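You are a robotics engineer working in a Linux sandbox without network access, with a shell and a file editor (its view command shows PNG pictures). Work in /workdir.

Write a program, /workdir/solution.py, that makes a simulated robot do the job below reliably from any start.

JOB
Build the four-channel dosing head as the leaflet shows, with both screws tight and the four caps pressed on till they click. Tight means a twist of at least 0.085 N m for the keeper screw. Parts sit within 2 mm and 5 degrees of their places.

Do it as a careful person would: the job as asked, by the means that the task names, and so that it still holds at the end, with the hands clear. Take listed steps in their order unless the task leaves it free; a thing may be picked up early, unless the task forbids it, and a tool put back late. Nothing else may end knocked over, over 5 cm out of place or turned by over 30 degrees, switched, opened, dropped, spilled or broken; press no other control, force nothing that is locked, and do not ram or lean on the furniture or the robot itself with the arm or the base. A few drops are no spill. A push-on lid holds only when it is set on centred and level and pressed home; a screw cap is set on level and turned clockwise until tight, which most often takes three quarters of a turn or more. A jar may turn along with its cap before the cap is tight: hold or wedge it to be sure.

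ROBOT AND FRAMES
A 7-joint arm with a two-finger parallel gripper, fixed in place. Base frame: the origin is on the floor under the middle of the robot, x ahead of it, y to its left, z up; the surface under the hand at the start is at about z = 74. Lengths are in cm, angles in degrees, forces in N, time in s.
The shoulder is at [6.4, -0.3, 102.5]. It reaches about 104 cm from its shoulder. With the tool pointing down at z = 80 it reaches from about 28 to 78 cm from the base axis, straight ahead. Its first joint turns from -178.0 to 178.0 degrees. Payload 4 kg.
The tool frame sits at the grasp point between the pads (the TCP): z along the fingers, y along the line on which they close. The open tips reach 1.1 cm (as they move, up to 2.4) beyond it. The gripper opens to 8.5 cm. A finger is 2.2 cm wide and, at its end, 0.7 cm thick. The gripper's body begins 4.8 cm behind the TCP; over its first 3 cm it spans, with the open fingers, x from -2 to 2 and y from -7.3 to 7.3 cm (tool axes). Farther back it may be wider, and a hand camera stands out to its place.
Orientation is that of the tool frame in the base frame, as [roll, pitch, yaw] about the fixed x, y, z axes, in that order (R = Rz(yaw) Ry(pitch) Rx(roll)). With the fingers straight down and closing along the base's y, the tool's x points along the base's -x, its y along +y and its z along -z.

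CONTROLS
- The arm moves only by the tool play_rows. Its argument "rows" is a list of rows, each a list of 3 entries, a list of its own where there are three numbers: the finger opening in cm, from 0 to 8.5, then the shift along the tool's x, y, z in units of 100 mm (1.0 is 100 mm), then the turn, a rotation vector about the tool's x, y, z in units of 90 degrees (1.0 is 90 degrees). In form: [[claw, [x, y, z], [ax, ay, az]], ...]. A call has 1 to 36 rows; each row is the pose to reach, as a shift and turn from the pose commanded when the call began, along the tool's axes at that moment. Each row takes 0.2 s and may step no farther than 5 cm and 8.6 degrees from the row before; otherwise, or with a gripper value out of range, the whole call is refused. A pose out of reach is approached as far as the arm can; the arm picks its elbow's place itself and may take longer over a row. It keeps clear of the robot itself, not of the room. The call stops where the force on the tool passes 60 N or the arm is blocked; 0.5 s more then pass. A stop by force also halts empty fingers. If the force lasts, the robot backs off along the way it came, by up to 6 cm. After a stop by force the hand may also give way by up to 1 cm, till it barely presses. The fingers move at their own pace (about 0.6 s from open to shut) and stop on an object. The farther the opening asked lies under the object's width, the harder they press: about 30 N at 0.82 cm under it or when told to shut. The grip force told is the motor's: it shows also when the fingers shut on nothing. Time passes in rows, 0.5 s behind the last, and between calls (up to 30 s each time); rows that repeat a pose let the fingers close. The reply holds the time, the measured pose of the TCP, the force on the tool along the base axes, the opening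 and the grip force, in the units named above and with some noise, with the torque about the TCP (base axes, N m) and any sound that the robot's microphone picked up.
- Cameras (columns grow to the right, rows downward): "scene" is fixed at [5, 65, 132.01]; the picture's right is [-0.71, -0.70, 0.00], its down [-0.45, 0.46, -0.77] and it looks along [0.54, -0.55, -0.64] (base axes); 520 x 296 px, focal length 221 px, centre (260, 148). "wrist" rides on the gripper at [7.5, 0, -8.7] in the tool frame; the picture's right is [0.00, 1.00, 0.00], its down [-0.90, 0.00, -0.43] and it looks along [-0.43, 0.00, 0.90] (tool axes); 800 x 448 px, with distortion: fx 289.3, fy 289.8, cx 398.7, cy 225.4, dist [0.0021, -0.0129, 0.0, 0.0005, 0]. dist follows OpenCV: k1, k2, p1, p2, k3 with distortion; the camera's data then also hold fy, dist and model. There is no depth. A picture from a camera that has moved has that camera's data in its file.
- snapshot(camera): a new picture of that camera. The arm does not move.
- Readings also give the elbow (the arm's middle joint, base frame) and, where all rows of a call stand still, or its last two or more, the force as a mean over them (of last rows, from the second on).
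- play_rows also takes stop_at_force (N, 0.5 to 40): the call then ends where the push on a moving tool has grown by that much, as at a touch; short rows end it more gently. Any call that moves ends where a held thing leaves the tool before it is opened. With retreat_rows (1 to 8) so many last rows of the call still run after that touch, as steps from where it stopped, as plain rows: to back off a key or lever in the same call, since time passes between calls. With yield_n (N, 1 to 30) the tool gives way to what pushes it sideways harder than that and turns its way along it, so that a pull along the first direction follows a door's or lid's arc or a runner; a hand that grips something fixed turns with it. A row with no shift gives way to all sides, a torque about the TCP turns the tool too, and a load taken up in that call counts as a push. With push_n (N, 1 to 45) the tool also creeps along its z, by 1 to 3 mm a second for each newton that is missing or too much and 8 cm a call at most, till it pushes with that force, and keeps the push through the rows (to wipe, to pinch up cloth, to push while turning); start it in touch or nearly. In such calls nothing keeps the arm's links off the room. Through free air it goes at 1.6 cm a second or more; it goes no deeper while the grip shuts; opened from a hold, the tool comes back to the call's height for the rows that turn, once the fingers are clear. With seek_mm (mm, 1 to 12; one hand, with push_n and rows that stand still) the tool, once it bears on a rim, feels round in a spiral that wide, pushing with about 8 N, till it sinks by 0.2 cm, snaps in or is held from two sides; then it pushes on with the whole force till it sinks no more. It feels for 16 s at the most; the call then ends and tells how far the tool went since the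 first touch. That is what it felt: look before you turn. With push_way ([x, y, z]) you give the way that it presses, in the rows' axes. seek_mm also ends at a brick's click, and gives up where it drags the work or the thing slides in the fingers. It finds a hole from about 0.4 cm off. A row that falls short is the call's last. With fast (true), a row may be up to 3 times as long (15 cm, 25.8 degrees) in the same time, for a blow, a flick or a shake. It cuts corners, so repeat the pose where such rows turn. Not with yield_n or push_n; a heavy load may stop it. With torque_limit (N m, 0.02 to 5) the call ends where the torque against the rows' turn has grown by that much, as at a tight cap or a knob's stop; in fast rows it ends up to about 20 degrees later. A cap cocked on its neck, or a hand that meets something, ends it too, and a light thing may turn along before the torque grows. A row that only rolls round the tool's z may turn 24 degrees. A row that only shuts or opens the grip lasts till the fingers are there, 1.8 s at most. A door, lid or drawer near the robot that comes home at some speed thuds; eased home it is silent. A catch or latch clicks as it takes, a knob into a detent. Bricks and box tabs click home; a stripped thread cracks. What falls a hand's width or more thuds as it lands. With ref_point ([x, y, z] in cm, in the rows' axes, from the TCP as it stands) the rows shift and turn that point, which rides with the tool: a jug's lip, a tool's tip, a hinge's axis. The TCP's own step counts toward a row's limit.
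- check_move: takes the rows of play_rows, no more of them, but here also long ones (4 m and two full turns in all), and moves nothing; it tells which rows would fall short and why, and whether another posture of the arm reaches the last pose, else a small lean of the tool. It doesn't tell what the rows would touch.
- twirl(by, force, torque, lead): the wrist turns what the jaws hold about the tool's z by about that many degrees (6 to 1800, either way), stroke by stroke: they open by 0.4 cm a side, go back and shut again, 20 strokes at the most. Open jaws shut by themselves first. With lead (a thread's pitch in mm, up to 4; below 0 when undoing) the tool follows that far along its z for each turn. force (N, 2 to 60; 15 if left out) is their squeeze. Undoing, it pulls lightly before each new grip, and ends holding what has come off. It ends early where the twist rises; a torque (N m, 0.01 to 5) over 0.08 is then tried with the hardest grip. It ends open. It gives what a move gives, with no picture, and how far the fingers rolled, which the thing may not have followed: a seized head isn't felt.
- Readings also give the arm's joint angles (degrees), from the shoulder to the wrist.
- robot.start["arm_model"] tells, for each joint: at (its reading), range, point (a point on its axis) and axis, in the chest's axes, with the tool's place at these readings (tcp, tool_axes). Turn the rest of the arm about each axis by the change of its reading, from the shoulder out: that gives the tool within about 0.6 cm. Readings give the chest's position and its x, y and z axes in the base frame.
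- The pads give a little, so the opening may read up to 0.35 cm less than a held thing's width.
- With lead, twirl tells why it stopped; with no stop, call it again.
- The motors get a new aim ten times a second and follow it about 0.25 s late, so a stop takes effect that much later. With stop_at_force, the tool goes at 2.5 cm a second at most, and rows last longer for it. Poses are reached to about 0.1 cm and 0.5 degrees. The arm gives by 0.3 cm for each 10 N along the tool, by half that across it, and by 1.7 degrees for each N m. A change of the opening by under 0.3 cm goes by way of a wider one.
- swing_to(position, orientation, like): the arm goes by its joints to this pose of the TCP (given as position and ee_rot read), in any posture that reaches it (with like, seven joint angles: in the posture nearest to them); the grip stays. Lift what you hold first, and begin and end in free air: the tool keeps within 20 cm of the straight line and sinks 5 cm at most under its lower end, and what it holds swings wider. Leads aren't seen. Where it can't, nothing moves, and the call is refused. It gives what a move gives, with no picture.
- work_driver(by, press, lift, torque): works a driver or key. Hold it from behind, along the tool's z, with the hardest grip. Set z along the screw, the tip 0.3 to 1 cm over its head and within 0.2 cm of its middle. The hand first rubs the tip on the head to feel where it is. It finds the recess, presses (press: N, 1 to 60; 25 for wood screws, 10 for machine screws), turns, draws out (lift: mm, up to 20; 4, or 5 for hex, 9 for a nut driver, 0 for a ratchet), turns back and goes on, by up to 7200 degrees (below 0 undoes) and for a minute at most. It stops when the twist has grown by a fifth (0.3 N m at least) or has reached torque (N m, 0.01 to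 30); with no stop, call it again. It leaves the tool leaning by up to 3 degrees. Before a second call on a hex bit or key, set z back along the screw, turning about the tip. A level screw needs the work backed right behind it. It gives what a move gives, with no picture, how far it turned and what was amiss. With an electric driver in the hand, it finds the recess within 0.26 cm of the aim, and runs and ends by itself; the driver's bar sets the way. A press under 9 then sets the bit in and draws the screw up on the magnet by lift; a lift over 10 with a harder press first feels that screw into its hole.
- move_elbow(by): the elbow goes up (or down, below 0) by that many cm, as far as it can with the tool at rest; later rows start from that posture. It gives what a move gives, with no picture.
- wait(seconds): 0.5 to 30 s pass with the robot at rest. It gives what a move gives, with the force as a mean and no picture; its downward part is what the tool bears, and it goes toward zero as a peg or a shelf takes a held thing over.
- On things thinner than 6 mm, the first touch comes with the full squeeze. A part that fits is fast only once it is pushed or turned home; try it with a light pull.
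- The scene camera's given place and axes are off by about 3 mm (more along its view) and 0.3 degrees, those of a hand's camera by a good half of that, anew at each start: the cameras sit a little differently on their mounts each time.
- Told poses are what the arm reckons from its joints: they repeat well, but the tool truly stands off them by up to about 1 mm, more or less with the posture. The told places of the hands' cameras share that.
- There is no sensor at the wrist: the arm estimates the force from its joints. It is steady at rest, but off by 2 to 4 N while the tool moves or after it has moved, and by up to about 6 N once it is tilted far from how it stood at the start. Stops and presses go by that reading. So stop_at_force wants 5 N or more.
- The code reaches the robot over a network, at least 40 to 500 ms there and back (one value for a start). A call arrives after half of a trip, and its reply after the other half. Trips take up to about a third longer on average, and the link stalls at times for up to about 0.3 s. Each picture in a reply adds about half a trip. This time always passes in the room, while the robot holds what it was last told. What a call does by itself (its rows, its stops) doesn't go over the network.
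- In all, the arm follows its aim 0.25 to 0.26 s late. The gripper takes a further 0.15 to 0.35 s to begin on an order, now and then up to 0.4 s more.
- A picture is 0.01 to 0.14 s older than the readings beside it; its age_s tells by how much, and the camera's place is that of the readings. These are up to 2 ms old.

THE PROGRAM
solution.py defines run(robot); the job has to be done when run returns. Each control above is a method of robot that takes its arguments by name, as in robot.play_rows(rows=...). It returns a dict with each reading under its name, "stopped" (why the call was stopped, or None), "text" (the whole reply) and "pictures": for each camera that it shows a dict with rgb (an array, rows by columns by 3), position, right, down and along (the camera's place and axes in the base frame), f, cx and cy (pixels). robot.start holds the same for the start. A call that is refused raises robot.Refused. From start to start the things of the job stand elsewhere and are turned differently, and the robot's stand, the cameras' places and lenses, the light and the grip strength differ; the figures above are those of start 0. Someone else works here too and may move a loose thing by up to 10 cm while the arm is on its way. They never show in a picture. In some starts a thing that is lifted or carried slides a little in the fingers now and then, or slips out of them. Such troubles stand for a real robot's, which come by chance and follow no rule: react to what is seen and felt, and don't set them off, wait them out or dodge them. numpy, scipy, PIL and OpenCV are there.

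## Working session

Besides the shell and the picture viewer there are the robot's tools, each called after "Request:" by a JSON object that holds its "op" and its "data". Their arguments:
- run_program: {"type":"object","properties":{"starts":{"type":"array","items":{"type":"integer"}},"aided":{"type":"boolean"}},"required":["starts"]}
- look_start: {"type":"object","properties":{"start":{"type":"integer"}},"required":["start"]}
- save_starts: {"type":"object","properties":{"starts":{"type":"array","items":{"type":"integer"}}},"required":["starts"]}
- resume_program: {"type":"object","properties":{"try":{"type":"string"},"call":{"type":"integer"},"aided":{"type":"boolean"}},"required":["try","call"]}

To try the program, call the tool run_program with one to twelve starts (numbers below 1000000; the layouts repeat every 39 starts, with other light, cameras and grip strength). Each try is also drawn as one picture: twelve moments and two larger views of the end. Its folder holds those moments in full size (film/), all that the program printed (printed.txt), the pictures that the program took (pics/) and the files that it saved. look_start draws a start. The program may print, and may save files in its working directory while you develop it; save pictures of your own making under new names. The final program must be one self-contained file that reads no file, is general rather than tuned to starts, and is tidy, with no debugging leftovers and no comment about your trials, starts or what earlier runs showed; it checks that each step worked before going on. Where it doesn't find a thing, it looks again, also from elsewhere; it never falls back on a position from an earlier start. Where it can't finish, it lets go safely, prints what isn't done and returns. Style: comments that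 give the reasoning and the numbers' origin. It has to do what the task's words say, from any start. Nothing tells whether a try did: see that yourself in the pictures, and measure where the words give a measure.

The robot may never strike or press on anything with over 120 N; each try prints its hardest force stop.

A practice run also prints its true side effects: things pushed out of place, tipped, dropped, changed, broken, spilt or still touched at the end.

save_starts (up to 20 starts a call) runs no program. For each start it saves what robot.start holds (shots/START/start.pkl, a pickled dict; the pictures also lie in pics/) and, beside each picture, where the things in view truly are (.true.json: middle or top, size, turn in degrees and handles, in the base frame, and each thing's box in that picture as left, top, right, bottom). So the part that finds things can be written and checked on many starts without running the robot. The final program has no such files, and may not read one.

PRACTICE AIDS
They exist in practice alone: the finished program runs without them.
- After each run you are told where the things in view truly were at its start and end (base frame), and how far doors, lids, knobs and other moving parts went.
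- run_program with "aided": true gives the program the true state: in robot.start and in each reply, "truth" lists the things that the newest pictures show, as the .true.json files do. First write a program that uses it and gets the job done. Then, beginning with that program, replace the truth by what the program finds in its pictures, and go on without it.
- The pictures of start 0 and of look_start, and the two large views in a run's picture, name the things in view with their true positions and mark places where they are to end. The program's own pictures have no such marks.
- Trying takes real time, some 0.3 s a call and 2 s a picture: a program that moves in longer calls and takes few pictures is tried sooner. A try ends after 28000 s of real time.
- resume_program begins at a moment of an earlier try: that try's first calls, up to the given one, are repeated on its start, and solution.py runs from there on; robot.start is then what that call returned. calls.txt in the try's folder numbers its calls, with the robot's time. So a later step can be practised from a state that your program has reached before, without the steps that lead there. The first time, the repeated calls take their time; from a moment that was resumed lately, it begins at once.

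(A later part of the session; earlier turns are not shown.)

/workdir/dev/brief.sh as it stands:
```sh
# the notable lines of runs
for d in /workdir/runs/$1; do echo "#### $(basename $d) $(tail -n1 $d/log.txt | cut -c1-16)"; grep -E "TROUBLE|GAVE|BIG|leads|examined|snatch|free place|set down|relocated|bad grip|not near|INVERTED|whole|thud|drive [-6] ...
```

Request:
{"op": "run_program", "data": {"starts": [2,7,8,10,13,15,16,18,19,21], "aided": true}}

```text
start 2: the program ran to its end; ended at 2157 s after 574 calls; force stops 0; side effects: none; picture: runs/023_start2/film.png
truly, at the start (base frame, cm): wide syringe barrel middle [66.2, 18.8, 78.2], turned -80.0 degrees; wide plunger middle [61.4, -27.1, 78.6], turned -96.0 degrees; narrow syringe barrel middle [64.9, 26.3, 78.2], turned -80.0 degrees; narrow plunger middle [62.1, -19.5, 78.6], turned -96.0 degrees; narrow syringe barrel middle [65.6, 22.6, 78.2], turned -80.0 degrees; narrow plunger middle [61.7, -23.3, 78.6], turned -96.0 degrees; wide syringe barrel middle [66.8, 15.1, 78.2], turned -80.0 degrees; keeper plate middle [42.5, 27.9, 74.3], turned 103.0 degrees; drive bar middle [40.1, 5.7, 75.7], turned -88.0 degrees; retaining cap middle [70.4, -22.2, 74.7], turned 71.0 degrees; retaining cap middle [74.1, -27.6, 74.7], turned -79.0 degrees; retaining cap middle [58.7, -39.4, 74.7], turned -51.0 degrees; retaining cap middle [38.7, -15.1, 74.7], turned 59.0 degrees; keeper screw middle [53.2, -18.4, 75.0], turned 21.0 degrees; green hex driver middle [46.4, -22.8, 79.7], turned 2.0 degrees; screw holder middle [46.4, -18.8, 75.7], turned -88.0 degrees
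truly, at the end (base frame, cm): keeper plate middle [53.6, 0.0, 83.8], turned -91.0 degrees; drive bar middle [53.6, 0.0, 86.6], turned 90.0 degrees; retaining cap middle [53.6, -4.5, 87.9], turned 16.0 degrees; retaining cap middle [53.6, -1.5, 87.9], turned -135.0 degrees; retaining cap middle [53.6, 1.5, 87.9], turned 76.0 degrees; retaining cap middle [53.6, 4.5, 87.9], turned 139.0 degrees; head stand middle [53.5, 0.0, 81.8], turned -90.0 degrees; green hex driver middle [46.4, -22.7, 79.7], turned 1.0 degrees; screw holder middle [46.4, -18.7, 75.7], turned -89.0 degrees; plate rest middle [40.1, 5.7, 74.6], turned -88.0 degrees; plunger holder middle [61.5, -25.2, 75.9], turned -96.0 degrees; leaflet middle [86.3, -1.4, 87.3], turned -90.0 degrees; barrel holder middle [65.8, 20.7, 76.5], turned -80.0 degrees; plate rest middle [52.0, 22.5, 74.6], turned -90.0 degrees

start 7: the program ran to its end; ended at 1441 s after 390 calls; force stops 0; side effects: none; picture: runs/023_start7/film.png
truly, at the start (base frame, cm): wide syringe barrel middle [33.3, 60.3, 78.2], turned -55.0 degrees; wide plunger middle [65.0, 25.1, 78.6], turned -58.0 degrees; narrow syringe barrel middle [29.0, 66.6, 78.2], turned -55.0 degrees; narrow plunger middle [60.9, 31.6, 78.6], turned -58.0 degrees; narrow syringe barrel middle [31.2, 63.5, 78.2], turned -55.0 degrees; narrow plunger middle [62.9, 28.4, 78.6], turned -58.0 degrees; wide syringe barrel middle [35.5, 57.2, 78.2], turned -55.0 degrees; wide plunger middle [67.0, 21.9, 78.6], turned -58.0 degrees; keeper plate middle [18.5, 50.8, 75.1], turned 106.0 degrees; drive bar middle [32.0, 25.7, 75.7], turned -41.0 degrees; retaining cap middle [73.1, 14.9, 74.7], turned 66.0 degrees; retaining cap middle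 [43.8, 13.3, 74.7], turned 72.0 degrees; retaining cap middle [78.8, 21.4, 74.7], turned 2.0 degrees; retaining cap middle [29.2, 20.0, 74.7], turned 102.0 degrees; keeper screw middle [20.5, 37.3, 75.0], turned -26.0 degrees; keeper screw middle [59.2, 4.0, 75.0], turned -146.0 degrees
truly, at the end (base frame, cm): wide syringe barrel middle [44.6, 31.1, 81.0], turned -143.0 degrees; wide plunger middle [65.0, 25.1, 78.6], turned -58.0 degrees; narrow plunger middle [60.9, 31.6, 78.6], turned -58.0 degrees; narrow syringe barrel middle [42.5, 33.2, 81.0], turned 171.0 degrees; narrow plunger middle [62.9, 28.4, 78.6], turned -58.0 degrees; wide plunger middle [67.0, 21.9, 78.6], turned -58.0 degrees; keeper plate middle [41.5, 34.3, 83.8], turned -45.0 degrees; drive bar middle [32.0, 25.7, 75.7], turned -41.0 degrees; retaining cap middle [73.1, 14.9, 74.7], turned 66.0 degrees; retaining cap middle [43.8, 13.3, 74.7], turned 72.0 degrees; retaining cap middle [78.8, 21.4, 74.7], turned 2.0 degrees; retaining cap middle [29.2, 20.0, 74.7], turned 102.0 degrees; keeper screw middle [46.3, 29.4, 83.6], turned -131.0 degrees; plunger holder middle [63.9, 26.8, 75.9], turned -58.0 degrees; screw holder middle [58.0, 16.8, 75.7], turned -64.0 degrees; green hex driver middle [50.6, 44.2, 75.9], turned 9.0 degrees
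Trying again: the part slipped out of the fingers
Trying again: the part slipped out of the fingers
Stopped because no hex driver can be found that the hand could take. Not done: tightening, plunger 1, plunger 2, plunger 3, plunger 4, drive bar, cap 1, cap 2, cap 3, cap 4.

start 8: the program ran to its end; ended at 1782 s after 542 calls; force stops 0; side effects: none; picture: runs/023_start8/film.png
truly, at the start (base frame, cm): wide syringe barrel middle [31.7, 67.1, 78.2], turned -58.0 degrees; wide plunger middle [65.5, 27.5, 78.6], turned -44.0 degrees; narrow syringe barrel middle [27.6, 73.5, 78.2], turned -58.0 degrees; narrow syringe barrel middle [29.6, 70.3, 78.2], turned -58.0 degrees; narrow plunger middle [62.8, 30.2, 78.6], turned -44.0 degrees; wide syringe barrel middle [33.7, 63.9, 78.2], turned -58.0 degrees; wide plunger middle [68.2, 24.8, 78.6], turned -44.0 degrees; keeper plate middle [20.8, 50.2, 74.3], turned -72.0 degrees; drive bar middle [32.1, 31.4, 75.7], turned -42.0 degrees; retaining cap middle [55.3, 19.0, 74.7], turned -52.0 degrees; retaining cap middle [51.2, 26.5, 74.7], turned 105.0 degrees; retaining cap middle [52.7, 41.7, 74.7], turned 43.0 degrees; retaining cap middle [57.9, 45.7, 74.7], turned -170.0 degrees; keeper screw middle [50.7, 50.8, 75.0], turned 176.0 degrees; keeper screw middle [73.1, 34.7, 75.0], turned 7.0 degrees; green hex driver middle [46.8, 13.9, 79.7], turned 27.0 degrees
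truly, at the end (base frame, cm): keeper plate middle [41.4, 41.4, 83.8], turned -45.0 degrees; drive bar middle [41.4, 41.4, 86.6], turned -45.0 degrees; retaining cap middle [38.2, 44.6, 87.9], turned 43.0 degrees; retaining cap middle [40.3, 42.4, 87.9], turned 160.0 degrees; retaining cap middle [42.4, 40.3, 87.9], turned 123.0 degrees; retaining cap middle [44.6, 38.3, 87.9], turned 75.0 degrees; head stand middle [41.4, 41.4, 81.8], turned -45.0 degrees; green hex driver middle [46.8, 13.9, 79.7], turned 27.0 degrees; plate rest middle [32.0, 31.4, 74.6], turned -42.0 degrees; plunger holder middle [64.1, 28.8, 75.9], turned -44.0 degrees; screw holder middle [45.1, 17.5, 75.7], turned -64.0 degrees; leaflet middle [63.2, 64.0, 87.3], turned -54.0 degrees; plate rest middle [24.4, 56.2, 74.6], turned -45.0 degrees; barrel holder middle [30.6, 68.7, 76.5], turned -58.0 degrees

start 10: the program ran to its end; ended at 1857 s after 593 calls; force stops 0; side effects: none; picture: runs/023_start10/film.png
truly, at the start (base frame, cm): wide syringe barrel middle [36.0, 64.7, 78.2], turned -21.0 degrees; wide plunger middle [63.1, 31.7, 78.6], turned -68.0 degrees; narrow syringe barrel middle [29.0, 67.5, 78.2], turned -21.0 degrees; narrow plunger middle [60.3, 38.8, 78.6], turned -68.0 degrees; narrow syringe barrel middle [32.5, 66.1, 78.2], turned -21.0 degrees; narrow plunger middle [61.7, 35.2, 78.6], turned -68.0 degrees; wide plunger middle [64.6, 28.2, 78.6], turned -68.0 degrees; keeper plate middle [17.3, 49.5, 74.3], turned 116.0 degrees; drive bar middle [33.8, 33.3, 75.7], turned -34.0 degrees; retaining cap middle [68.7, 20.2, 74.7], turned -135.0 degrees; retaining cap middle [53.5, 9.5, 74.7], turned 136.0 degrees; retaining cap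 middle [57.2, 5.4, 74.7], turned -55.0 degrees; retaining cap middle [46.4, 17.1, 74.7], turned 2.0 degrees; keeper screw middle [49.8, 16.0, 75.0], turned 138.0 degrees; keeper screw middle [71.6, 36.2, 75.0], turned 107.0 degrees; green hex driver middle [55.6, 20.6, 79.7], turned 60.0 degrees
truly, at the end (base frame, cm): keeper plate middle [41.3, 41.4, 83.8], turned 134.0 degrees; drive bar middle [41.4, 41.4, 86.6], turned 135.0 degrees; retaining cap middle [40.3, 42.5, 87.9], turned -2.0 degrees; retaining cap middle [42.4, 40.4, 87.9], turned -129.0 degrees; retaining cap middle [38.2, 44.6, 87.9], turned 54.0 degrees; retaining cap middle [44.6, 38.2, 87.9], turned 35.0 degrees; head stand middle [41.4, 41.4, 81.8], turned -45.0 degrees; green hex driver middle [55.7, 20.7, 79.7], turned 60.0 degrees; plate rest middle [33.0, 33.6, 74.6], turned -34.0 degrees; plunger holder middle [62.3, 33.5, 75.9], turned -68.0 degrees; screw holder middle [52.2, 22.7, 75.7], turned -30.0 degrees; leaflet middle [68.2, 58.4, 87.3], turned -42.0 degrees; barrel holder middle [34.3, 65.4, 76.5], turned -22.0 degrees; plate rest middle [24.4, 56.2, 74.6], turned -45.0 degrees
Trying again: the part slipped out of the fingers

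start 13: the program ran to its end; ended at 1726 s after 492 calls; force stops 0; side effects: none; picture: runs/023_start13/film.png
truly, at the start (base frame, cm): wide plunger middle [70.8, -20.2, 78.6], turned -88.0 degrees; narrow syringe barrel middle [74.6, 27.1, 78.2], turned -94.0 degrees; narrow plunger middle [70.5, -12.6, 78.6], turned -88.0 degrees; narrow syringe barrel middle [74.3, 23.3, 78.2], turned -94.0 degrees; narrow plunger middle [70.7, -16.4, 78.6], turned -88.0 degrees; wide plunger middle [70.9, -24.0, 78.6], turned -88.0 degrees; keeper plate middle [56.7, 30.2, 74.6], turned -31.0 degrees; drive bar middle [48.3, 5.9, 75.7], turned -80.0 degrees; retaining cap middle [83.5, -22.6, 74.7], turned -5.0 degrees; retaining cap middle [52.5, -22.6, 74.7], turned -115.0 degrees; retaining cap middle [73.7, -2.5, 74.7], turned -91.0 degrees; retaining cap middle [58.4, -8.7, 74.7], turned -102.0 degrees; keeper screw middle [76.7, -1.9, 75.0], turned 150.0 degrees; keeper screw middle [52.6, -10.4, 75.0], turned 6.0 degrees; green hex driver middle [61.2, -21.4, 79.7], turned -1.0 degrees; plate rest middle [48.3, 5.9, 74.6], turned -80.0 degrees
truly, at the end (base frame, cm): wide syringe barrel middle [63.6, 9.5, 81.0], turned -151.0 degrees; wide plunger middle [63.6, 9.5, 83.8], turned -53.0 degrees; narrow syringe barrel middle [63.6, 3.5, 81.0], turned -98.0 degrees; narrow plunger middle [60.4, 1.7, 76.2], turned -179.0 degrees; narrow syringe barrel middle [63.6, 6.5, 81.0], turned -26.0 degrees; narrow plunger middle [57.5, 5.5, 75.6], turned 142.0 degrees; wide syringe barrel middle [63.6, 0.5, 81.0], turned 126.0 degrees; keeper plate middle [63.6, 5.0, 83.8], turned 90.0 degrees; drive bar middle [48.3, 5.9, 75.7], turned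 -80.0 degrees; retaining cap middle [83.5, -22.6, 74.7], turned -5.0 degrees; retaining cap middle [52.5, -22.6, 74.7], turned -115.0 degrees; retaining cap middle [73.7, -2.5, 74.7], turned -91.0 degrees; retaining cap middle [58.4, -8.7, 74.7], turned -102.0 degrees; keeper screw middle [63.6, -1.9, 83.6], turned -110.0 degrees; keeper screw middle [63.5, 11.9, 83.6], turned 154.0 degrees; head stand middle [63.6, 5.0, 81.8], turned -90.0 degrees
Stopped because the yellow plunger does not sit right. Not done: plunger 2, plunger 3, plunger 4, drive bar, cap 1, cap 2, cap 3, cap 4.

start 15: the program ran to its end; ended at 2737 s after 739 calls; force stops 0; side effects: none; picture: runs/023_start15/film.png
truly, at the start (base frame, cm): wide syringe barrel middle [30.7, 56.7, 78.2], turned -61.0 degrees; narrow syringe barrel middle [27.0, 63.4, 78.2], turned -61.0 degrees; narrow syringe barrel middle [28.8, 60.0, 78.2], turned -61.0 degrees; wide syringe barrel middle [32.5, 53.4, 78.2], turned -61.0 degrees; keeper plate middle [16.0, 44.4, 74.6], turned -13.0 degrees; drive bar middle [37.2, 23.3, 75.7], turned -50.0 degrees; retaining cap middle [27.8, 33.1, 74.7], turned -106.0 degrees; retaining cap middle [59.1, 30.8, 74.7], turned 152.0 degrees; keeper screw middle [53.6, 39.3, 75.0], turned 36.0 degrees; plate rest middle [22.1, 42.6, 74.6], turned -72.0 degrees; barrel holder middle [29.7, 58.4, 76.5], turned -61.0 degrees
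truly, at the end (base frame, cm): keeper plate middle [41.5, 34.3, 83.8], turned -45.0 degrees; drive bar middle [41.4, 34.3, 86.6], turned -45.0 degrees; retaining cap middle [38.2, 37.5, 87.9], turned -81.0 degrees; retaining cap middle [40.3, 35.4, 87.9], turned -41.0 degrees; retaining cap middle [42.5, 33.3, 87.9], turned -47.0 degrees; retaining cap middle [44.6, 31.1, 87.9], turned 43.0 degrees; head stand middle [41.4, 34.3, 81.8], turned -45.0 degrees; plate rest middle [37.2, 23.3, 74.6], turned -50.0 degrees; green hex driver middle [53.6, 6.4, 79.7], turned 31.0 degrees; plunger holder middle [64.8, 19.8, 75.9], turned -52.0 degrees; screw holder middle [51.8, 10.0, 75.7], turned -61.0 degrees; leaflet middle [58.7, 61.7, 87.3], turned -44.0 degrees; plate rest middle [22.3, 46.6, 74.6], turned -112.0 degrees; barrel holder middle [29.8, 58.4, 76.5], turned -61.0 degrees
Trying again: the part slipped out of the fingers
Trying again: the driver does not take hold of the screw
Trying again: the part slipped out of the fingers

start 16: the program ran to its end; ended at 1659 s after 512 calls; force stops 0; side effects: none; picture: runs/023_start16/film.png
truly, at the start (base frame, cm): wide syringe barrel middle [30.8, 68.2, 78.2], turned -58.0 degrees; wide plunger middle [66.5, 32.3, 78.6], turned -50.0 degrees; narrow syringe barrel middle [26.8, 74.6, 78.2], turned -58.0 degrees; narrow plunger middle [61.7, 38.2, 78.6], turned -50.0 degrees; narrow syringe barrel middle [28.8, 71.4, 78.2], turned -58.0 degrees; narrow plunger middle [64.1, 35.3, 78.6], turned -50.0 degrees; wide syringe barrel middle [32.8, 64.9, 78.2], turned -58.0 degrees; wide plunger middle [69.0, 29.4, 78.6], turned -50.0 degrees; keeper plate middle [20.1, 57.8, 75.0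], turned -61.0 degrees; drive bar middle [33.7, 38.7, 75.7], turned -29.0 degrees; retaining cap middle [55.1, 33.9, 74.7], turned -157.0 degrees; retaining cap middle [42.3, 27.8, 74.7], turned -13.0 degrees; keeper screw middle [45.6, 18.1, 75.0], turned -52.0 degrees; plate rest middle [33.7, 38.7, 74.6], turned -29.0 degrees
truly, at the end (base frame, cm): keeper plate middle [44.9, 44.9, 83.8], turned -46.0 degrees; drive bar middle [44.9, 45.0, 86.6], turned 135.0 degrees; retaining cap middle [48.1, 41.8, 87.9], turned -13.0 degrees; retaining cap middle [41.8, 48.1, 87.9], turned -121.0 degrees; retaining cap middle [43.9, 46.1, 87.9], turned 75.0 degrees; retaining cap middle [46.1, 43.9, 87.9], turned 67.0 degrees; head stand middle [44.9, 44.9, 81.8], turned -45.0 degrees; green hex driver middle [59.3, 20.2, 79.7], turned 50.0 degrees; plate rest middle [33.8, 38.9, 74.6], turned -29.0 degrees; plunger holder middle [65.4, 33.8, 75.9], turned -51.0 degrees; leaflet middle [68.3, 61.8, 87.3], turned -45.0 degrees; screw holder middle [56.2, 22.6, 75.7], turned -40.0 degrees; plate rest middle [23.8, 59.9, 74.6], turned -36.0 degrees; barrel holder middle [29.8, 69.8, 76.5], turned -58.0 degrees

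start 18: the program ran to its end; ended at 1692 s after 510 calls; force stops 0; side effects: none; picture: runs/023_start18/film.png
truly, at the start (base frame, cm): wide syringe barrel middle [68.2, 28.3, 78.2], turned -93.0 degrees; wide plunger middle [66.9, -20.1, 78.6], turned -89.0 degrees; narrow syringe barrel middle [68.7, 35.9, 78.2], turned -93.0 degrees; narrow syringe barrel middle [68.4, 32.1, 78.2], turned -93.0 degrees; narrow plunger middle [66.8, -16.3, 78.6], turned -89.0 degrees; wide syringe barrel middle [68.0, 24.5, 78.2], turned -93.0 degrees; wide plunger middle [66.9, -23.9, 78.6], turned -89.0 degrees; keeper plate middle [51.0, 38.3, 74.3], turned -6.0 degrees; drive bar middle [45.1, 6.7, 75.7], turned -88.0 degrees; retaining cap middle [39.8, -4.6, 74.7], turned 42.0 degrees; retaining cap middle [56.0, -26.4, 74.7], turned -165.0 degrees; retaining cap middle [49.0, -31.4, 74.7], turned -65.0 degrees; plate rest middle [57.0, 27.5, 74.6], turned -90.0 degrees; plate rest middle [45.1, 6.7, 74.6], turned -88.0 degrees; head stand middle [58.5, 5.0, 81.8], turned -90.0 degrees; barrel holder middle [68.3, 30.2, 76.5], turned -93.0 degrees
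truly, at the end (base frame, cm): keeper plate middle [58.5, 5.0, 83.8], turned 89.0 degrees; drive bar middle [58.5, 5.0, 86.6], turned -90.0 degrees; retaining cap middle [58.5, 9.5, 87.9], turned -158.0 degrees; retaining cap middle [58.5, 6.5, 87.9], turned 85.0 degrees; retaining cap middle [58.6, 3.5, 87.9], turned -23.0 degrees; retaining cap middle [58.5, 0.4, 87.9], turned 51.0 degrees; head stand middle [58.5, 5.0, 81.8], turned -90.0 degrees; green hex driver middle [51.4, -20.6, 79.7], turned 7.0 degrees; plate rest middle [45.1, 6.7, 74.6], turned -88.0 degrees; plunger holder middle [66.8, -18.2, 75.9], turned -89.0 degrees; screw holder middle [51.0, -16.7, 75.7], turned -83.0 degrees; leaflet middle [89.4, 8.4, 87.3], turned -88.0 degrees; plate rest middle [57.0, 27.5, 74.6], turned -90.0 degrees; barrel holder middle [68.3, 30.2, 76.5], turned -93.0 degrees

start 19: the program ran to its end; ended at 678 s after 251 calls; force stops 0; side effects: none; picture: runs/023_start19/film.png
truly, at the start (base frame, cm): wide syringe barrel middle [50.8, 40.1, 78.2], turned -52.0 degrees; wide plunger middle [75.3, 11.7, 78.6], turned -47.0 degrees; narrow syringe barrel middle [46.1, 46.1, 78.2], turned -52.0 degrees; narrow plunger middle [70.1, 17.2, 78.6], turned -47.0 degrees; narrow syringe barrel middle [48.4, 43.1, 78.2], turned -52.0 degrees; narrow plunger middle [72.7, 14.4, 78.6], turned -47.0 degrees; wide syringe barrel middle [53.1, 37.1, 78.2], turned -52.0 degrees; wide plunger middle [77.9, 8.9, 78.6], turned -47.0 degrees; keeper plate middle [42.1, 55.4, 74.3], turned -140.0 degrees; drive bar middle [43.9, 11.8, 75.7], turned -44.0 degrees; retaining cap middle [61.3, -7.2, 74.7], turned 104.0 degrees; retaining cap middle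 [58.5, 0.2, 74.7], turned 13.0 degrees; retaining cap middle [78.4, -0.1, 74.7], turned 7.0 degrees; keeper screw middle [66.9, -2.4, 75.0], turned 29.0 degrees; keeper screw middle [65.7, -9.9, 75.0], turned 139.0 degrees; head stand middle [52.0, 23.7, 81.8], turned -45.0 degrees
truly, at the end (base frame, cm): wide syringe barrel middle [48.8, 26.9, 81.0], turned -88.0 degrees; wide plunger middle [75.3, 11.7, 78.6], turned -47.0 degrees; narrow syringe barrel middle [51.0, 24.8, 81.0], turned -124.0 degrees; narrow plunger middle [70.1, 17.2, 78.6], turned -47.0 degrees; narrow syringe barrel middle [52.4, 27.6, 76.4], turned 67.0 degrees; narrow plunger middle [72.7, 14.4, 78.6], turned -47.0 degrees; wide plunger middle [77.9, 8.9, 78.6], turned -47.0 degrees; keeper plate middle [42.1, 55.4, 74.3], turned -140.0 degrees; drive bar middle [43.9, 11.8, 75.7], turned -44.0 degrees; retaining cap middle [61.3, -7.2, 74.7], turned 104.0 degrees; retaining cap middle [58.5, 0.2, 74.7], turned 13.0 degrees; retaining cap middle [63.0, 15.8, 74.7], turned -28.0 degrees; retaining cap middle [78.4, -0.1, 74.7], turned 7.0 degrees; green hex driver middle [65.7, 3.8, 79.7], turned 47.0 degrees; plunger holder middle [74.0, 13.1, 75.9], turned -47.0 degrees; screw holder middle [62.8, 6.6, 75.7], turned -43.0 degrees
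Trying again: the part slipped out of the fingers
Stopped because no yellow barrel can be found that the hand could take. Not done: barrel 3, barrel 4, keeper plate, screw 1, screw 2, tightening, plunger 1, plunger 2, plunger 3, plunger 4, drive bar, cap 1, cap 2, cap 3, cap 4.

start 21: the program ran to its end; ended at 2015 s after 548 calls; force stops 0; side effects: none; picture: runs/023_start21/film.png
truly, at the start (base frame, cm): wide syringe barrel middle [62.3, 21.6, 78.2], turned -79.0 degrees; wide plunger middle [55.9, -26.0, 78.6], turned -96.0 degrees; narrow syringe barrel middle [60.9, 29.1, 78.2], turned -79.0 degrees; narrow plunger middle [56.7, -18.4, 78.6], turned -96.0 degrees; narrow syringe barrel middle [61.6, 25.4, 78.2], turned -79.0 degrees; narrow plunger middle [56.3, -22.2, 78.6], turned -96.0 degrees; wide syringe barrel middle [63.1, 17.9, 78.2], turned -79.0 degrees; wide plunger middle [55.5, -29.8, 78.6], turned -96.0 degrees; keeper plate middle [33.1, 22.0, 74.3], turned -89.0 degrees; drive bar middle [37.0, 1.2, 75.7], turned -80.0 degrees; retaining cap middle [31.1, 6.3, 74.7], turned -104.0 degrees; retaining cap middle [58.4, 3.3, 74.7], turned -72.0 degrees; retaining cap middle [48.3, -24.7, 74.7], turned -83.0 degrees; retaining cap middle [73.4, -25.9, 74.7], turned 167.0 degrees; keeper screw middle [58.7, -12.2, 75.0], turned 172.0 degrees; keeper screw middle [57.5, -7.2, 75.0], turned -41.0 degrees
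truly, at the end (base frame, cm): keeper plate middle [48.6, 0.1, 83.8], turned -90.0 degrees; drive bar middle [48.6, 0.1, 86.6], turned -90.0 degrees; retaining cap middle [48.6, -1.4, 87.9], turned 67.0 degrees; retaining cap middle [48.7, -4.4, 87.9], turned -147.0 degrees; retaining cap middle [48.6, 4.6, 87.9], turned 127.0 degrees; retaining cap middle [48.6, 1.5, 87.9], turned -128.0 degrees; head stand middle [48.6, 0.0, 81.8], turned -90.0 degrees; green hex driver middle [41.3, -22.6, 79.7], turned 1.0 degrees; plate rest middle [37.0, 1.2, 74.6], turned -80.0 degrees; screw holder middle [41.2, -18.7, 75.7], turned -90.0 degrees; plunger holder middle [56.1, -24.1, 75.9], turned -96.0 degrees; leaflet middle [79.2, 2.8, 87.3], turned -93.0 degrees; plate rest middle [47.0, 22.5, 74.6], turned -90.0 degrees; barrel holder middle [62.0, 23.5, 76.5], turned -79.0 degrees
```

```bash
cd /workdir; sh dev/brief.sh '023_*' 190
```

```text
#### 023_start10 1853 c592 p174  
 158 c65  p23  inspected 0.54 [ 0.    0.   -0.59] [0. 0. 0.]
 213 c87  p29  inspected 0.57 [-0.   -0.    0.07] [0. 0. 0.]
 270 c109 p35       TRUE-est [-0.05  0.02 -0.33] top 87.7 tilt 1 vs 1.1 BIG
 493 c196 p57       TRUE-est [-13.79   0.05   0.01] top 85.2 tilt 0 vs 0.0 BIG
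 516 c207 p61  whole 0.93
 612 c219 p65  whole 0.94
 683 c224 p66  drive -6.9 the bit has found no recess 0.0 0.0 [-6.37  0.1   1.77] [ 0.34 -1.05  0.  ] [ 26.  56. -76.  69.  55.  90. 106.]
 693 c228 p68  whole 0.93
 892 c245 p74  whole 0.96
1002 c256 p78  whole 0.92
1036 c266 p81  whole 0.95
1067 c275 p84  whole 0.95
1168 c318 p97  inspected 0.52 [ 0.    0.   -0.05] [0. 0. 0.]
1282 c365 p109 whole 0.87
1340 c389 p115 whole 0.64
1386 c405 p118 above 0.69 [33.77 33.38 76.14] [  0.7   1.6 -34.3] 
1402 c413 p119 TROUBLE the part slipped out of the fingers [35.74 36.08 92.54] [59.0, 28.3, 13.1, 93.0, -7.3, 59.9, -37.4]
1436 c431 p127 leads [([40.4, 33.1, 76.0], 1.0), ([39.3, 31.2, 90.1], 0.58), ([26.3, 36.3, 75.0], 0.55), ([35.6, 7.5, 89.8], 0.53)] 7
1457 c437 p130 examined 0.41 3 [41.16 32.16 76.43] [0.02 0.03 1.  ]
1457 c437 p130      TRUE-est [-5.45  2.26 -0.03] top 76.7 tilt 3 vs 2.0 BIG
1489 c444 p133 examined 0.7 3 [35.64 34.47 76.52] [-0.04 -0.06  1.  ]
1747 c550 p159 not near 0.0
1780 c567 p167 leads [([54.3, 11.5, 75.1], 1.0), ([39.8, 42.3, 86.9], 0.94), ([55.9, 11.3, 89.5], 0.66), ([43.6, 41.6, 84.5], 0.48)] 3
1809 c574 p170 examined 0.97 3 [54.42 11.51 75.64] [-0.01  0.    1.  ]
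Trying again: the part slipped out of the fingers
#### 023_start13 1722 c491 p145 G
 168 c66  p23  inspected 0.0 [ 0.    0.   -0.31] [0. 0. 0.]
 231 c91  p29  inspected 0.57 [ 0.  0. -0.] [0. 0. 0.]
 501 c197 p57       TRUE-est [-13.73  -0.1    0.06] top 85.2 tilt 0 vs 0.0 BIG
1220 c333 p100 whole 0.89
1220 c333 p100      TRUE-est [0.28 0.05 0.1 ] top 88.3 tilt 1 vs 2.4 BIG
1285 c348 p103 relocated 0.77 [ 0.78 -2.38  0.  ] 0.14
1293 c350 p104 whole 0.82
1293 c350 p104      TRUE-est [0.38 0.04 0.45] top 89.3 tilt 8 vs 6.8 BIG
1297 c352 p105 stand 0.52 [-0.11  0.03  0.  ] -0.02
1307 c356 p107 relocated 0.77 [ 0.12 -0.56  0.  ] 0.06
1315 c358 p108 stand 0.39 [-0.2  -0.19  0.  ] 0.19
1344 c365 p108 pressed -0.69 [-1.0, 0.8, 0.8] False BIG
1357 c369 p108 pressed -0.72 [0.5, -0.3, -0.6] False BIG
1391 c387 p116 leads [([58.5, 11.6, 76.5], 0.75)] 0
1423 c394 p119 examined 0.63 3 [58.75 12.41 76.54] [-0.28  0.96  0.08]
1423 c394 p119 snatch 6.47 (136.15615576817996, array([-16.62, -17.31,   0.  ])) 3.01 [0.  0.  1.3] [-2.64  2.54  8.22] [28. 45.  0. 98. 41. 36. 74.]
1452 c399 p119 snatched 0.6 [2.0, 1.4, 2.5]
1458 c402 p120      TRUE-est [-0.81 -0.05 -0.23] top 77.7 tilt 89 vs 85.1 BIG
1458 c402 p120 free place [-17.   -13.     0.79] -25 [ 44.  47.   0. 102.  43.  38.  56.]
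1468 c404 p120 set down [-0.02  0.01  0.45] stopped in row 22: the force on the tool changed by as much as was asked; the commanded pose now lies on the row's line, as far along as the tool 
1468 c405 p121      TRUE-est [-0.85 -0.02 -0.25] top 75.6 tilt 90 vs 85.7 BIG
1496 c414 p124 examined 0.68 3 [51.31 21.67 75.  ] [-0.72  0.69  0.08]
1496 c414 p124 snatch 0.0 (-43.89910928437749, array([-36.33, -37.76,   0.  ])) 1.5 [-0.   -0.   -1.15] [-1.71  1.65  1.83] [  55.   58.    0.  100.   66.   59. -154.]
1516 c418 p124 snatched 1.48 [0.5, -1.1, 4.4]
1524 c423 p126 whole 0.76
1524 c423 p126      TRUE-est [ 0.35 -0.11 -0.1 ] top 94.3 tilt 1 vs 1.5 BIG
1557 c431 p126 pressed -0.75 [-1.1, -1.2, 1.7] False BIG
1570 c435 p126 pressed -0.7 [-0.1, 0.4, 1.2] False BIG
1604 c453 p134 leads [] 0
1632 c460 p137 examined 0.6 3 [ 70.77 -16.32  80.93] [-0.   -0.01  1.  ]
1658 c471 p141 inspected 0.39 [-0.    0.   -0.04] [0. 0. 0.]
1662 c473 p142 stand 0.2 [0.04 0.12 0.  ] 0.1
1673 c477 p144 relocated 0.77 [ 0.05 -0.08  0.  ] 0.12
1680 c479 p145 stand 0.14 [-0.08 -0.19  0.  ] 0.17
1708 c486 p145 pressed -0.73 [1.3, 0.3, 1.1] False BIG
1721 c490 p145 pressed -0.7 [1.1, 1.3, 1.4] False BIG
1722 c491 p145 GAVE UP the yellow plunger does not sit right
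Stopped because the yellow plunger does not sit right. Not done: plunger 2, plunger 3, plunger 4, drive bar, cap 1, cap 2, cap 3, cap 4.
#### 023_start15 2733 c738 p220  
 175 c65  p23       TRUE-est [0.29 0.02 0.44] top 87.6 tilt 0 vs 3.9 BIG
 386 c136 p39     > play_rows heard: thud / stopped in row 10: the held thing left the tool; the commanded pose is now the measured one
 388 c137 p39  TROUBLE the part slipped out of the fingers [16.32 44.31 95.06] [54.6, 29.6, -35.1, 91.5, 19.4, 65.5, 70.5]
 429 c155 p47  leads [([26.7, 49.7, 77.5], 1.0), ([29.7, 56.9, 90.1], 0.67), ([25.9, 40.5, 90.2], 0.48), ([25.7, 39.9, 90.2], 0.47)] 0
 457 c161 p50  examined 0.87 3 [26.08 48.3  77.45] [-0.34 -0.19  0.92]
 614 c218 p66       TRUE-est [-12.11 -12.14  -9.14] top 76.1 tilt 0 vs 0.0 BIG
 696 c250 p74  whole 0.94
 770 c256 p75  drive 6.9 the bit has found no recess 0.0 0.0 [ 7.01 -0.24  1.65] [-1.2  -0.16  0.  ] [  0.  60. -90.  81.  61.  96.  81.]
 779 c260 p77  whole 0.98
 779 c260 p77       TRUE-est [ 0.25 -0.06  0.25] top 90.6 tilt 2 vs 1.6 BIG
 853 c265 p78  drive 6.9 the bit has found no recess 0.0 0.0 [7.31 0.3  2.33] [ 0.63 -0.43  0.  ] [  4.  40. -57.  81.  34.  76. -74.]
 861 c269 p80  whole 0.96
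 934 c274 p81  drive 6.9 the bit has found no recess 0.0 0.0 [ 7.18 -0.7   1.6 ] [-0.87 -0.47  0.  ] [ -0.  56. -86.  81.  57.  93.  84.]
 943 c278 p83  whole 0.98
 943 c278 p83       TRUE-est [ 0.18 -0.01  0.24] top 90.7 tilt 2 vs 2.1 BIG
1018 c284 p84  drive 6.9 the bit has found no recess 0.0 0.0 [6.9  0.38 1.52] [0.9 0.1 0. ] [  8.  37. -48.  81.  27.  74. -45.]
1021 c286 p85  TROUBLE the driver does not take hold of the screw [46.27 29.42 99.24] [8.3, 36.0, -48.6, 78.5, 26.3, 76.6, -44.2]
1027 c289 p86  whole 0.99
1027 c289 p86       TRUE-est [ 0.19 -0.06  0.26] top 91.0 tilt 2 vs 2.5 BIG
1141 c300 p90  whole 0.95
1218 c307 p91  drive -6.9 the bit has found no recess 0.0 0.0 [-6.6  -0.02  2.12] [-1.14 -1.79  0.  ] [ 30.  34. -40.  80.  24.  74.  83.]
1227 c311 p93  whole 0.98
1302 c319 p95     > work_driver heard: thud / stopped: the held thing left the tool; the commanded pose is now the measured one
1304 c320 p95  TROUBLE the part slipped out of the fingers [36.32 38.97 98.19] [53.7, 27.3, 3.7, 82.6, -2.8, 69.2, -106.8]
1345 c338 p103 leads [([44.9, 42.7, 75.7], 1.0), ([46.1, 44.0, 88.6], 0.56), ([46.6, 42.3, 80.6], 0.51), ([42.3, 42.0, 78.1], 0.46)] 1
1371 c344 p106 examined 0.82 3 [45.36 43.79 74.9 ] [ 0.32  0.92 -0.22]
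1371 c344 p106 snatch 1.36 (41.02479897329525, array([0., 0., 0.])) 6.19 [-0.  -0.  -1.1] [-0. -0.  3.] [48. 54.  0. 77.  0. 50. -7.]
1392 c348 p106 snatched 6.4 [-0.3, 0.0, 3.6]
1397 c351 p107      TRUE-est [ 0.61 -1.99 -0.27] top 78.5 tilt 103 vs 103.0 BIG
1397 c351 p107 free place [ 1. 14.  1.] 16 [ 35.  60.   0.  66. -20.  55.  98.]
1408 c353 p107 set down [-0.01  0.04  0.71] stopped in row 18: the force on the tool changed by as much as was asked; the commanded pose now lies on the row's line, as far along as the tool 
1408 c354 p108      TRUE-est [ 0.77 -2.21 -0.11] top 76.7 tilt 89 vs 86.9 BIG
1438 c363 p111 examined 0.66 3 [51.24 43.28 75.  ] [-0.89  0.45 -0.03]
1438 c363 p111 snatch 5.87 (-26.988437984304422, array([-21.2 , -41.63,   0.  ])) 6.0 [-0. -0. -2.] [-1.95  0.99  2.06] [  64.   64.    0.   73.   57.   60. -129.]
1462 c367 p111 snatched 5.99 [-2.7, -1.2, 6.3]
1466 c370 p112      TRUE-est [ 0.04  0.1  -0.51] top 77.2 tilt 90 vs 91.5 BIG
1475 c372 p113 whole 0.64
1540 c398 p121 leads [([52.8, 4.3, 84.6], 0.91), ([54.4, 8.8, 83.6], 0.85), ([55.3, 8.0, 89.6], 0.56)] 0
1566 c404 p124 examined 0.2 3 [54.24  5.34 85.35] [ 0.65 -0.37  0.66]
1566 c404 p124      TRUE-est [ 2.87 -0.93 -2.07] top 85.0 tilt 0 vs 48.4 BIG
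1589 c410 p127 examined 0.23 3 [54.86  8.38 84.94] [-0.07  0.03  1.  ]
1589 c410 p127      TRUE-est [-2.36 -0.75  0.13] top 85.0 tilt 0 vs 4.6 BIG
1615 c417 p130 examined 0.73 3 [53.58  6.49 84.99] [ 0.01 -0.01  1.  ]
1823 c442 p139      TRUE-est [ 0.   -0.01 -0.37] top 90.4 tilt 0 vs 0.9 BIG
1910 c451 p142      TRUE-est [-0.02  0.06 -0.32] top 90.3 tilt 0 vs 0.9 BIG
1990 c472 p148      TRUE-est [ 0.04  0.01 -0.36] top 90.3 tilt 1 vs 0.1 BIG
2175 c538 p167 inspected 0.18 [-0.    0.   -0.08] [0. 0. 0.]
2315 c589 p183 leads [] 0
2343 c596 p186 examined 0.65 3 [65.91 18.39 80.98] [-0.    0.01  1.  ]
2375 c608 p190 whole 0.59
Trying again: the part slipped out of the fingers
Trying again: the driver does not take hold of the screw
Trying again: the part slipped out of the fingers
#### 023_start16 1655 c511 p145  
 161 c64  p23  inspected 0.0 [-0.    0.   -0.41] [0. 0. 0.]
 161 c64  p23       TRUE-est [-0.05 -0.18  0.34] top 87.7 tilt 1 vs 0.2 BIG
 225 c88  p29  whole 0.82
 286 c111 p35       TRUE-est [-0.01 -0.15 -0.36] top 87.7 tilt 0 vs 1.5 BIG
 335 c127 p39       TRUE-est [-0.07  0.03 -0.31] top 76.1 tilt 7 vs 9.0 BIG
 499 c195 p57       TRUE-est [-13.62  -0.02   0.03] top 85.2 tilt 0 vs 0.0 BIG
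 581 c212 p62  drive 6.9 the bit has found no recess 0.0 0.0 [ 7.05 -0.07  1.84] [ 0.27 -0.46  0.  ] [ 17.  65. -86.  58.  67. 100. 156.]
1290 c366 p109 inspected 0.42 [-0.    0.    0.05] [0. 0. 0.]
#### 023_start18 1688 c509 p145  
 163 c65  p23  inspected 0.41 [0.   0.   0.37] [0. 0. 0.]
 163 c65  p23       TRUE-est [ 0.04  0.12 -0.42] top 87.8 tilt 1 vs 0.2 BIG
 222 c87  p29  inspected 0.35 [-0.   -0.    0.22] [0. 0. 0.]
 487 c193 p57       TRUE-est [-13.86   0.08  -0.02] top 85.2 tilt 0 vs 0.0 BIG
 509 c204 p61  whole 0.88
 585 c215 p64  whole 0.88
 660 c221 p65  drive -6.9 the bit has found no recess 0.0 0.0 [-6.84  0.19  1.4 ] [-0.34 -0.24  0.  ] [-19.  56. -78.  73.  55.  90.  90.]
 668 c225 p67  whole 0.86
 862 c240 p73  whole 0.88
1018 c253 p78  whole 0.89
1055 c264 p81  whole 0.95
1093 c275 p84  whole 0.96
1254 c341 p103 whole 0.72
1317 c364 p109      TRUE-est [ 0.01 -0.03 -0.35] top 88.4 tilt 0 vs 1.0 BIG
1378 c388 p115      TRUE-est [-0.05  0.04 -0.49] top 88.4 tilt 1 vs 0.9 BIG
#### 023_start19  667 c250 p92  G
 157 c66  p23  whole 0.56
 157 c66  p23  inspected 0.54 [-0.05 -0.02 -0.01] [-0.2 -7.6 -0. ]
 157 c66  p23       TRUE-est [ 0.45 -0.1   0.01] top 87.7 tilt 1 vs 7.5 BIG
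 221 c80  p26  relocated 0.94 [-0.01 -0.    0.  ] 0.16
 224 c82  p27  whole 0.83
 224 c82  p27  inspected 0.0 [-0.37 -0.   -0.18] [-0.2 -6.2  0. ]
 224 c82  p27       TRUE-est [1.6  0.04 0.85] top 88.4 tilt 32 vs 6.3 BIG
 270 c95  p28  pressed -0.73 [-0.3, 0.3, 0.1] False BIG
 282 c99  p28  pressed -0.69 [-1.2, 1.3, -0.8] False BIG
 314 c117 p36  leads [([55.3, 26.6, 76.5], 0.99), ([56.3, 29.6, 89.1], 0.51)] 0
 342 c123 p39  examined 0.86 3 [56.1  26.26 76.68] [ 0.94 -0.35  0.04]
 366 c129 p42  examined 0.6 3 [46.16 46.07 82.12] [-0.02  0.01  1.  ]
 390 c139 p45  TROUBLE the part slipped out of the fingers [46.17 46.   89.4 ] [52.7, 48.0, 8.5, 61.3, -6.5, 71.0, 5.1]
 422 c157 p53  leads [([55.3, 26.6, 76.5], 0.99), ([56.4, 29.6, 89.4], 0.5), ([56.1, 29.2, 87.7], 0.45)] 0
 449 c163 p56  examined 0.87 3 [56.12 26.27 76.71] [ 0.94 -0.35  0.04]
 474 c170 p59  examined 0.54 3 [46.12 46.   82.12] [0.   0.02 1.  ]
 569 c210 p73  leads [([55.3, 26.6, 76.5], 0.98), ([56.3, 29.6, 89.1], 0.51)] 0
 594 c216 p76  examined 0.88 3 [56.11 26.27 76.74] [ 0.94 -0.35  0.06]
 628 c233 p84  leads [] 0
 667 c250 p92  leads [] 0
 667 c250 p92  GAVE UP no yellow barrel can be found that the hand could take
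Trying again: the part slipped out of the fingers
Stopped because no yellow barrel can be found that the hand could take. Not done: barrel 3, barrel 4, keeper plate, screw 1, screw 2, tightening, plunger 1, plunger 2, plunger 3, plunger 4, drive bar,
#### 023_start2 2153 c573 p159  
 183 c65  p23       TRUE-est [0.27 0.01 0.26] top 87.6 tilt 0 vs 3.7 BIG
 254 c89  p29  inspected 0.47 [ 0.    0.   -0.02] [0. 0. 0.]
 600 c211 p61  whole 0.84
 674 c217 p62  drive 6.9 the bit has found no recess 0.0 0.0 [7.37 0.23 1.74] [-2.5  -0.74  0.  ] [-46.  54. -84.  86.  56.  88.  74.]
 683 c221 p64  whole 0.87
 770 c233 p67  whole 0.91
 856 c245 p70  whole 0.89
 929 c250 p71  drive -6.9 the bit has found no recess 0.0 0.0 [-6.19  0.01  1.69] [-2.4  -1.05  0.  ] [-18.  34. -44.  87.  27.  70. 100.]
 938 c254 p73  whole 0.94
1014 c261 p74  drive -6.9 the bit has found no recess 0.0 0.0 [-6.87  0.27  1.7 ] [-2.56  0.44  0.  ] [-18.  36. -48.  84.  30.  74.  74.]
1023 c265 p76  whole 0.94
1110 c277 p79  whole 0.88
1238 c288 p83  whole 0.92
1279 c299 p86  whole 0.94
1371 c309 p89  whole 0.94
1417 c318 p92  whole 0.96
1458 c328 p95  whole 0.93
1494 c337 p98  whole 0.92
1615 c381 p111      TRUE-est [-0.05  0.05 -0.66] top 88.3 tilt 0 vs 0.9 BIG
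1682 c405 p117 whole 0.94
1682 c405 p117 inspected 0.56 [ 0.26  0.01 -0.12] [-1.2 -0.3 -0. ]
1746 c429 p123      TRUE-est [ 0.07 -0.05 -0.3 ] top 88.3 tilt 0 vs 1.6 BIG
1813 c453 p129 inspected 0.38 [-0.   -0.    0.09] [0. 0. 0.]
#### 023_start21 2011 c547 p153  
 188 c68  p24  inspected 0.57 [0. 0. 0.] [0. 0. 0.]
 253 c90  p30  inspected 0.54 [0.   0.   0.12] [0. 0. 0.]
 561 c196 p58       TRUE-est [-13.75  -0.18   0.02] top 85.2 tilt 0 vs 0.0 BIG
 588 c207 p62  whole 0.87
 654 c213 p63  drive 6.9 the bit has found no recess 0.0 0.0 [7.16 0.24 1.72] [-1.66 -1.27  0.  ] [ -51.   63. -102.   96.   64.   98.   95.]
 664 c217 p65  whole 0.95
 743 c224 p66  drive 6.9 the bit has found no recess 0.0 0.0 [7.04 0.31 1.7 ] [-1.69 -0.26  0.  ] [-47.  36. -63.  95.  35.  71.  81.]
 752 c228 p68  whole 0.94
 846 c240 p72  whole 0.94
 923 c246 p73  drive -6.9 the bit has found no recess 0.0 0.0 [-6.37  0.01  1.65] [-1.23  0.42  0.  ] [-21.  29. -45.  94.  23.  67.  64.]
 931 c250 p75  whole 0.97
1141 c269 p82  whole 0.94
1241 c280 p86  whole 0.95
1286 c291 p89  whole 0.9
1326 c302 p92  whole 0.94
1512 c368 p111 whole 0.79
1690 c429 p126 above 0.69 [37.09  1.11 76.15] [  0.2   0.2 -80.4] 
#### 023_start7 1431 c389 p127 G
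 162 c66  p23       TRUE-est [ 0.31  0.15 -0.13] top 87.7 tilt 0 vs 2.4 BIG
 165 c67  p23     > play_rows heard: thud / stopped in row 13: the held thing left the tool; the commanded pose is now the measured one
 167 c68  p23  TROUBLE the part slipped out of the fingers [39.28 39.41 95.48] [35.0, 31.0, -16.0, 83.9, 0.7, 62.3, 56.0]
 202 c86  p31  leads [([43.3, 47.7, 75.3], 1.0), ([44.8, 47.2, 88.8], 0.53)] 1
 233 c93  p34  examined 0.77 3 [44.11 47.44 75.06] [ 0.89 -0.45  0.06]
 233 c93  p34  snatch 0.4 (153.44910832861245, array([22.09, 44.21,  0.  ])) 1.44 [-0.   -0.   -0.85] [ 2.04 -1.02  1.95] [ 31.  80.   0.  34. -40.  96. 129.]
 257 c98  p34  snatched 1.49 [-2.0, -1.0, 0.2]
 270 c104 p36  whole 0.61
 334 c126 p41  inspected 0.55 [ 0.    0.   -0.25] [0. 0. 0.]
 394 c149 p47  whole 0.63
 443 c165 p51       TRUE-est [ 0.13  0.18 -0.23] top 76.1 tilt 7 vs 8.4 BIG
 645 c249 p73  whole 0.82
 712 c254 p74  drive 6.9 the bit has found no recess 0.0 0.0 [6.81 0.26 2.32] [ 1.88 -1.01  0.  ] [  -2.   66. -100.   83.   68.  100.  145.]
 723 c259 p76  whole 0.96
 795 c264 p77  drive 6.9 the bit has found no recess 0.0 0.0 [7.   0.08 1.75] [-0.13 -2.06  0.  ] [  9.  36. -48.  84.  29.  72. 102.]
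 803 c268 p79  whole 0.97
 895 c279 p83  whole 0.96
 958 c284 p84  drive -6.9 the bit has found no recess 453.0 453.0 [-7.1   0.04  1.9 ] [ 0.32 -0.24  0.  ] [  60.   29.   13.   83.   -7.   69. -173.]
 968 c288 p86  whole 0.92
1107 c302 p91  whole 0.97
1221 c315 p95  whole 0.93
1266 c323 p97     > play_rows heard: thud / stopped in row 29: the held thing left the tool; the commanded pose is now the measured one
1268 c324 p97  TROUBLE the part slipped out of the fingers [ 49.6   42.64 103.78] [40.4, 45.3, -11.8, 40.7, 8.5, 94.4, -7.9]
1302 c342 p105 leads [([54.5, 44.6, 77.5], 1.0), ([52.5, 45.0, 88.8], 0.55), ([57.6, 41.0, 85.3], 0.45)] 0
1330 c349 p108 examined 0.38 3 [55.75 44.93 77.55] [0.94 0.16 0.31]
1351 c355 p111 examined 0.12 3 [52.64 45.76 88.5 ] [-0.75 -0.56  0.35]
1351 c355 p111      TRUE-est [  6.08   4.61 -10.73] top 80.4 tilt 72 vs 69.7 BIG
1392 c372 p119 leads [] 0
1431 c389 p127 leads [] 0
1431 c389 p127 GAVE UP no hex driver can be found that the hand could take
Trying again: the part slipped out of the fingers
Trying again: the part slipped out of the fingers
Stopped because no hex driver can be found that the hand could take. Not done: tightening, plunger 1, plunger 2, plunger 3, plunger 4, drive bar, cap 1, cap 2, cap 3, cap 4.
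#### 023_start8 1778 c541 p153  
 162 c65  p23  inspected 0.0 [ 0.    0.   -0.24] [0. 0. 0.]
 162 c65  p23       TRUE-est [0.21 0.01 0.34] top 87.8 tilt 1 vs 0.3 BIG
 222 c88  p29  whole 0.41
 498 c197 p57       TRUE-est [-13.74  -0.05   0.  ] top 85.2 tilt 0 vs 0.0 BIG
 520 c208 p61  whole 0.96
 599 c218 p64  whole 0.99
 679 c227 p67  whole 0.92
 754 c237 p70  whole 0.95
 825 c246 p73  whole 0.97
 892 c256 p76  whole 0.93
 941 c265 p79  whole 0.92
1026 c275 p82  whole 0.96
1111 c287 p86  whole 0.97
1153 c296 p89  whole 0.94
1186 c306 p92  whole 0.96
1295 c351 p105 inspected 0.39 [ 0.    0.   -0.19] [0. 0. 0.]
```

```bash
cd /workdir; grep -h -A9 "== mount yellow barrel -1.5" runs/023_start19/log.txt | cut -c1-150; sed -n '/ 157 c66/,/ 282 c99/p' runs/023_start19/log.txt | cut -c1-200 | tail -n +4; echo; sed -n '/== mount yellow plunger/,/1357 c369/p' runs/023_start13/log.txt | cut -c1-220
```

```text
 133 c55  p19  == mount yellow barrel -1.5
 133 c55  p19  grip (300, 14, 0.0) 5.483629670162994
 142 c57  p20  above 1.0 [48.51 43.12 82.1 ] [0. 0. 0.] 
 143 c59  p21       TRUE-est [-0.03 -0.1  -0.04] top 82.1 tilt 0 vs 0.0 
 150 c63  p22  gripped 1.47 [0.32 0.   1.27] None [0.6, -2.4, -1.4]
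 152 c64  p22  yaw 200 0.28
 157 c66  p23  whole 0.56
 157 c66  p23  inspected 0.54 [-0.05 -0.02 -0.01] [-0.2 -7.6 -0. ]
 157 c66  p23       TRUE-est [ 0.45 -0.1   0.01] top 87.7 tilt 1 vs 7.5 BIG
 160 c68  p24  stand 0.96 [-0.03 -0.    0.  ] -0.05
 160 c68  p24  stand 0.96 [-0.03 -0.    0.  ] -0.05
 168 c71  p24  down 5.94 True
 185 c72  p24     > play_rows the tool went since the first touch: [-0.14, 0.06, -0.28]
 185 c72  p24  seek 5.65
 187 c73  p24  down 5.68 True
 204 c74  p24     > play_rows the tool went since the first touch: [0.1, 0.09, -0.86]
 204 c74  p24  seek 4.81
 205 c75  p24  down 4.79 True
 221 c80  p26  relocated 0.94 [-0.01 -0.    0.  ] 0.16
 221 c80  p26  yaw 200 0.42
 224 c82  p27  whole 0.83
 224 c82  p27  inspected 0.0 [-0.37 -0.   -0.18] [-0.2 -6.2  0. ]
 224 c82  p27       TRUE-est [1.6  0.04 0.85] top 88.4 tilt 32 vs 6.3 BIG
 228 c84  p28  stand 0.91 [-0.04 -0.02  0.  ] -0.13
 239 c87  p28  down 4.19 True
 247 c88  p28     > play_rows the tool went since the first touch: [0.33, 0.3, -1.59] / stopped in row 3: it sank and bears again, or is held from two sides; the commanded pose is now the measured one
 247 c88  p28  seek 2.6
 250 c89  p28  down 1.7 True
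 254 c90  p28     > play_rows the tool went since the first touch: [0.32, 0.27, -1.02] / stopped in row 3: it sank and bears again, or is held from two sides; the commanded pose is now the measured on
 254 c90  p28  seek -0.06
 255 c91  p28  down -0.09 False
 270 c95  p28  pressed -0.73 [-0.3, 0.3, 0.1] False BIG
 282 c99  p28  pressed -0.69 [-1.2, 1.3, -0.8] False BIG

1193 c321 p96  == mount yellow plunger -1.5
1193 c321 p96  grip (310, 0, 0.0) 0.07611189085170976
1200 c323 p97  above 1.0 [ 70.64 -12.5   80.79] [0. 0. 0.] 
1202 c325 p98       TRUE-est [-0.01 -0.17  0.01] top 82.8 tilt 0 vs 0.0 
1211 c330 p99  gripped 1.48 [-0.04  0.    1.37] None [0.8, -0.5, -0.5]
1214 c331 p99  yaw 345 0.07
1220 c333 p100 whole 0.89
1220 c333 p100 inspected 0.67 [ 0.18  0.07 -0.09] [ 0.3 -2.1  0. ]
1220 c333 p100      TRUE-est [0.28 0.05 0.1 ] top 88.3 tilt 1 vs 2.4 BIG
1224 c335 p101 stand 1.0 [0.02 0.08 0.  ] 0.22
1235 c339 p101 down 5.13 True
1252 c340 p101    > play_rows the tool went since the first touch: [-0.13, 0.38, -0.38]
1252 c340 p101 seek 4.72
1254 c341 p101 down 4.69 True
1271 c342 p101    > play_rows the tool went since the first touch: [-0.02, 0.26, -0.32]
1271 c342 p101 seek 4.37
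1273 c343 p101 down 4.36 True
1285 c348 p103 relocated 0.77 [ 0.78 -2.38  0.  ] 0.14
1285 c348 p103 yaw 345 0.07
1293 c350 p104 whole 0.82
1293 c350 p104 inspected 0.94 [0.12 0.01 0.33] [-0.3 -7.2 -0. ]
1293 c350 p104      TRUE-est [0.38 0.04 0.45] top 89.3 tilt 8 vs 6.8 BIG
1297 c352 p105 stand 0.52 [-0.11  0.03  0.  ] -0.02
1307 c356 p107 relocated 0.77 [ 0.12 -0.56  0.  ] 0.06
1315 c358 p108 stand 0.39 [-0.2  -0.19  0.  ] 0.19
1331 c361 p108 down -0.35 False
1344 c365 p108 pressed -0.69 [-1.0, 0.8, 0.8] False BIG
1357 c369 p108 pressed -0.72 [0.5, -0.3, -0.6] False BIG
```

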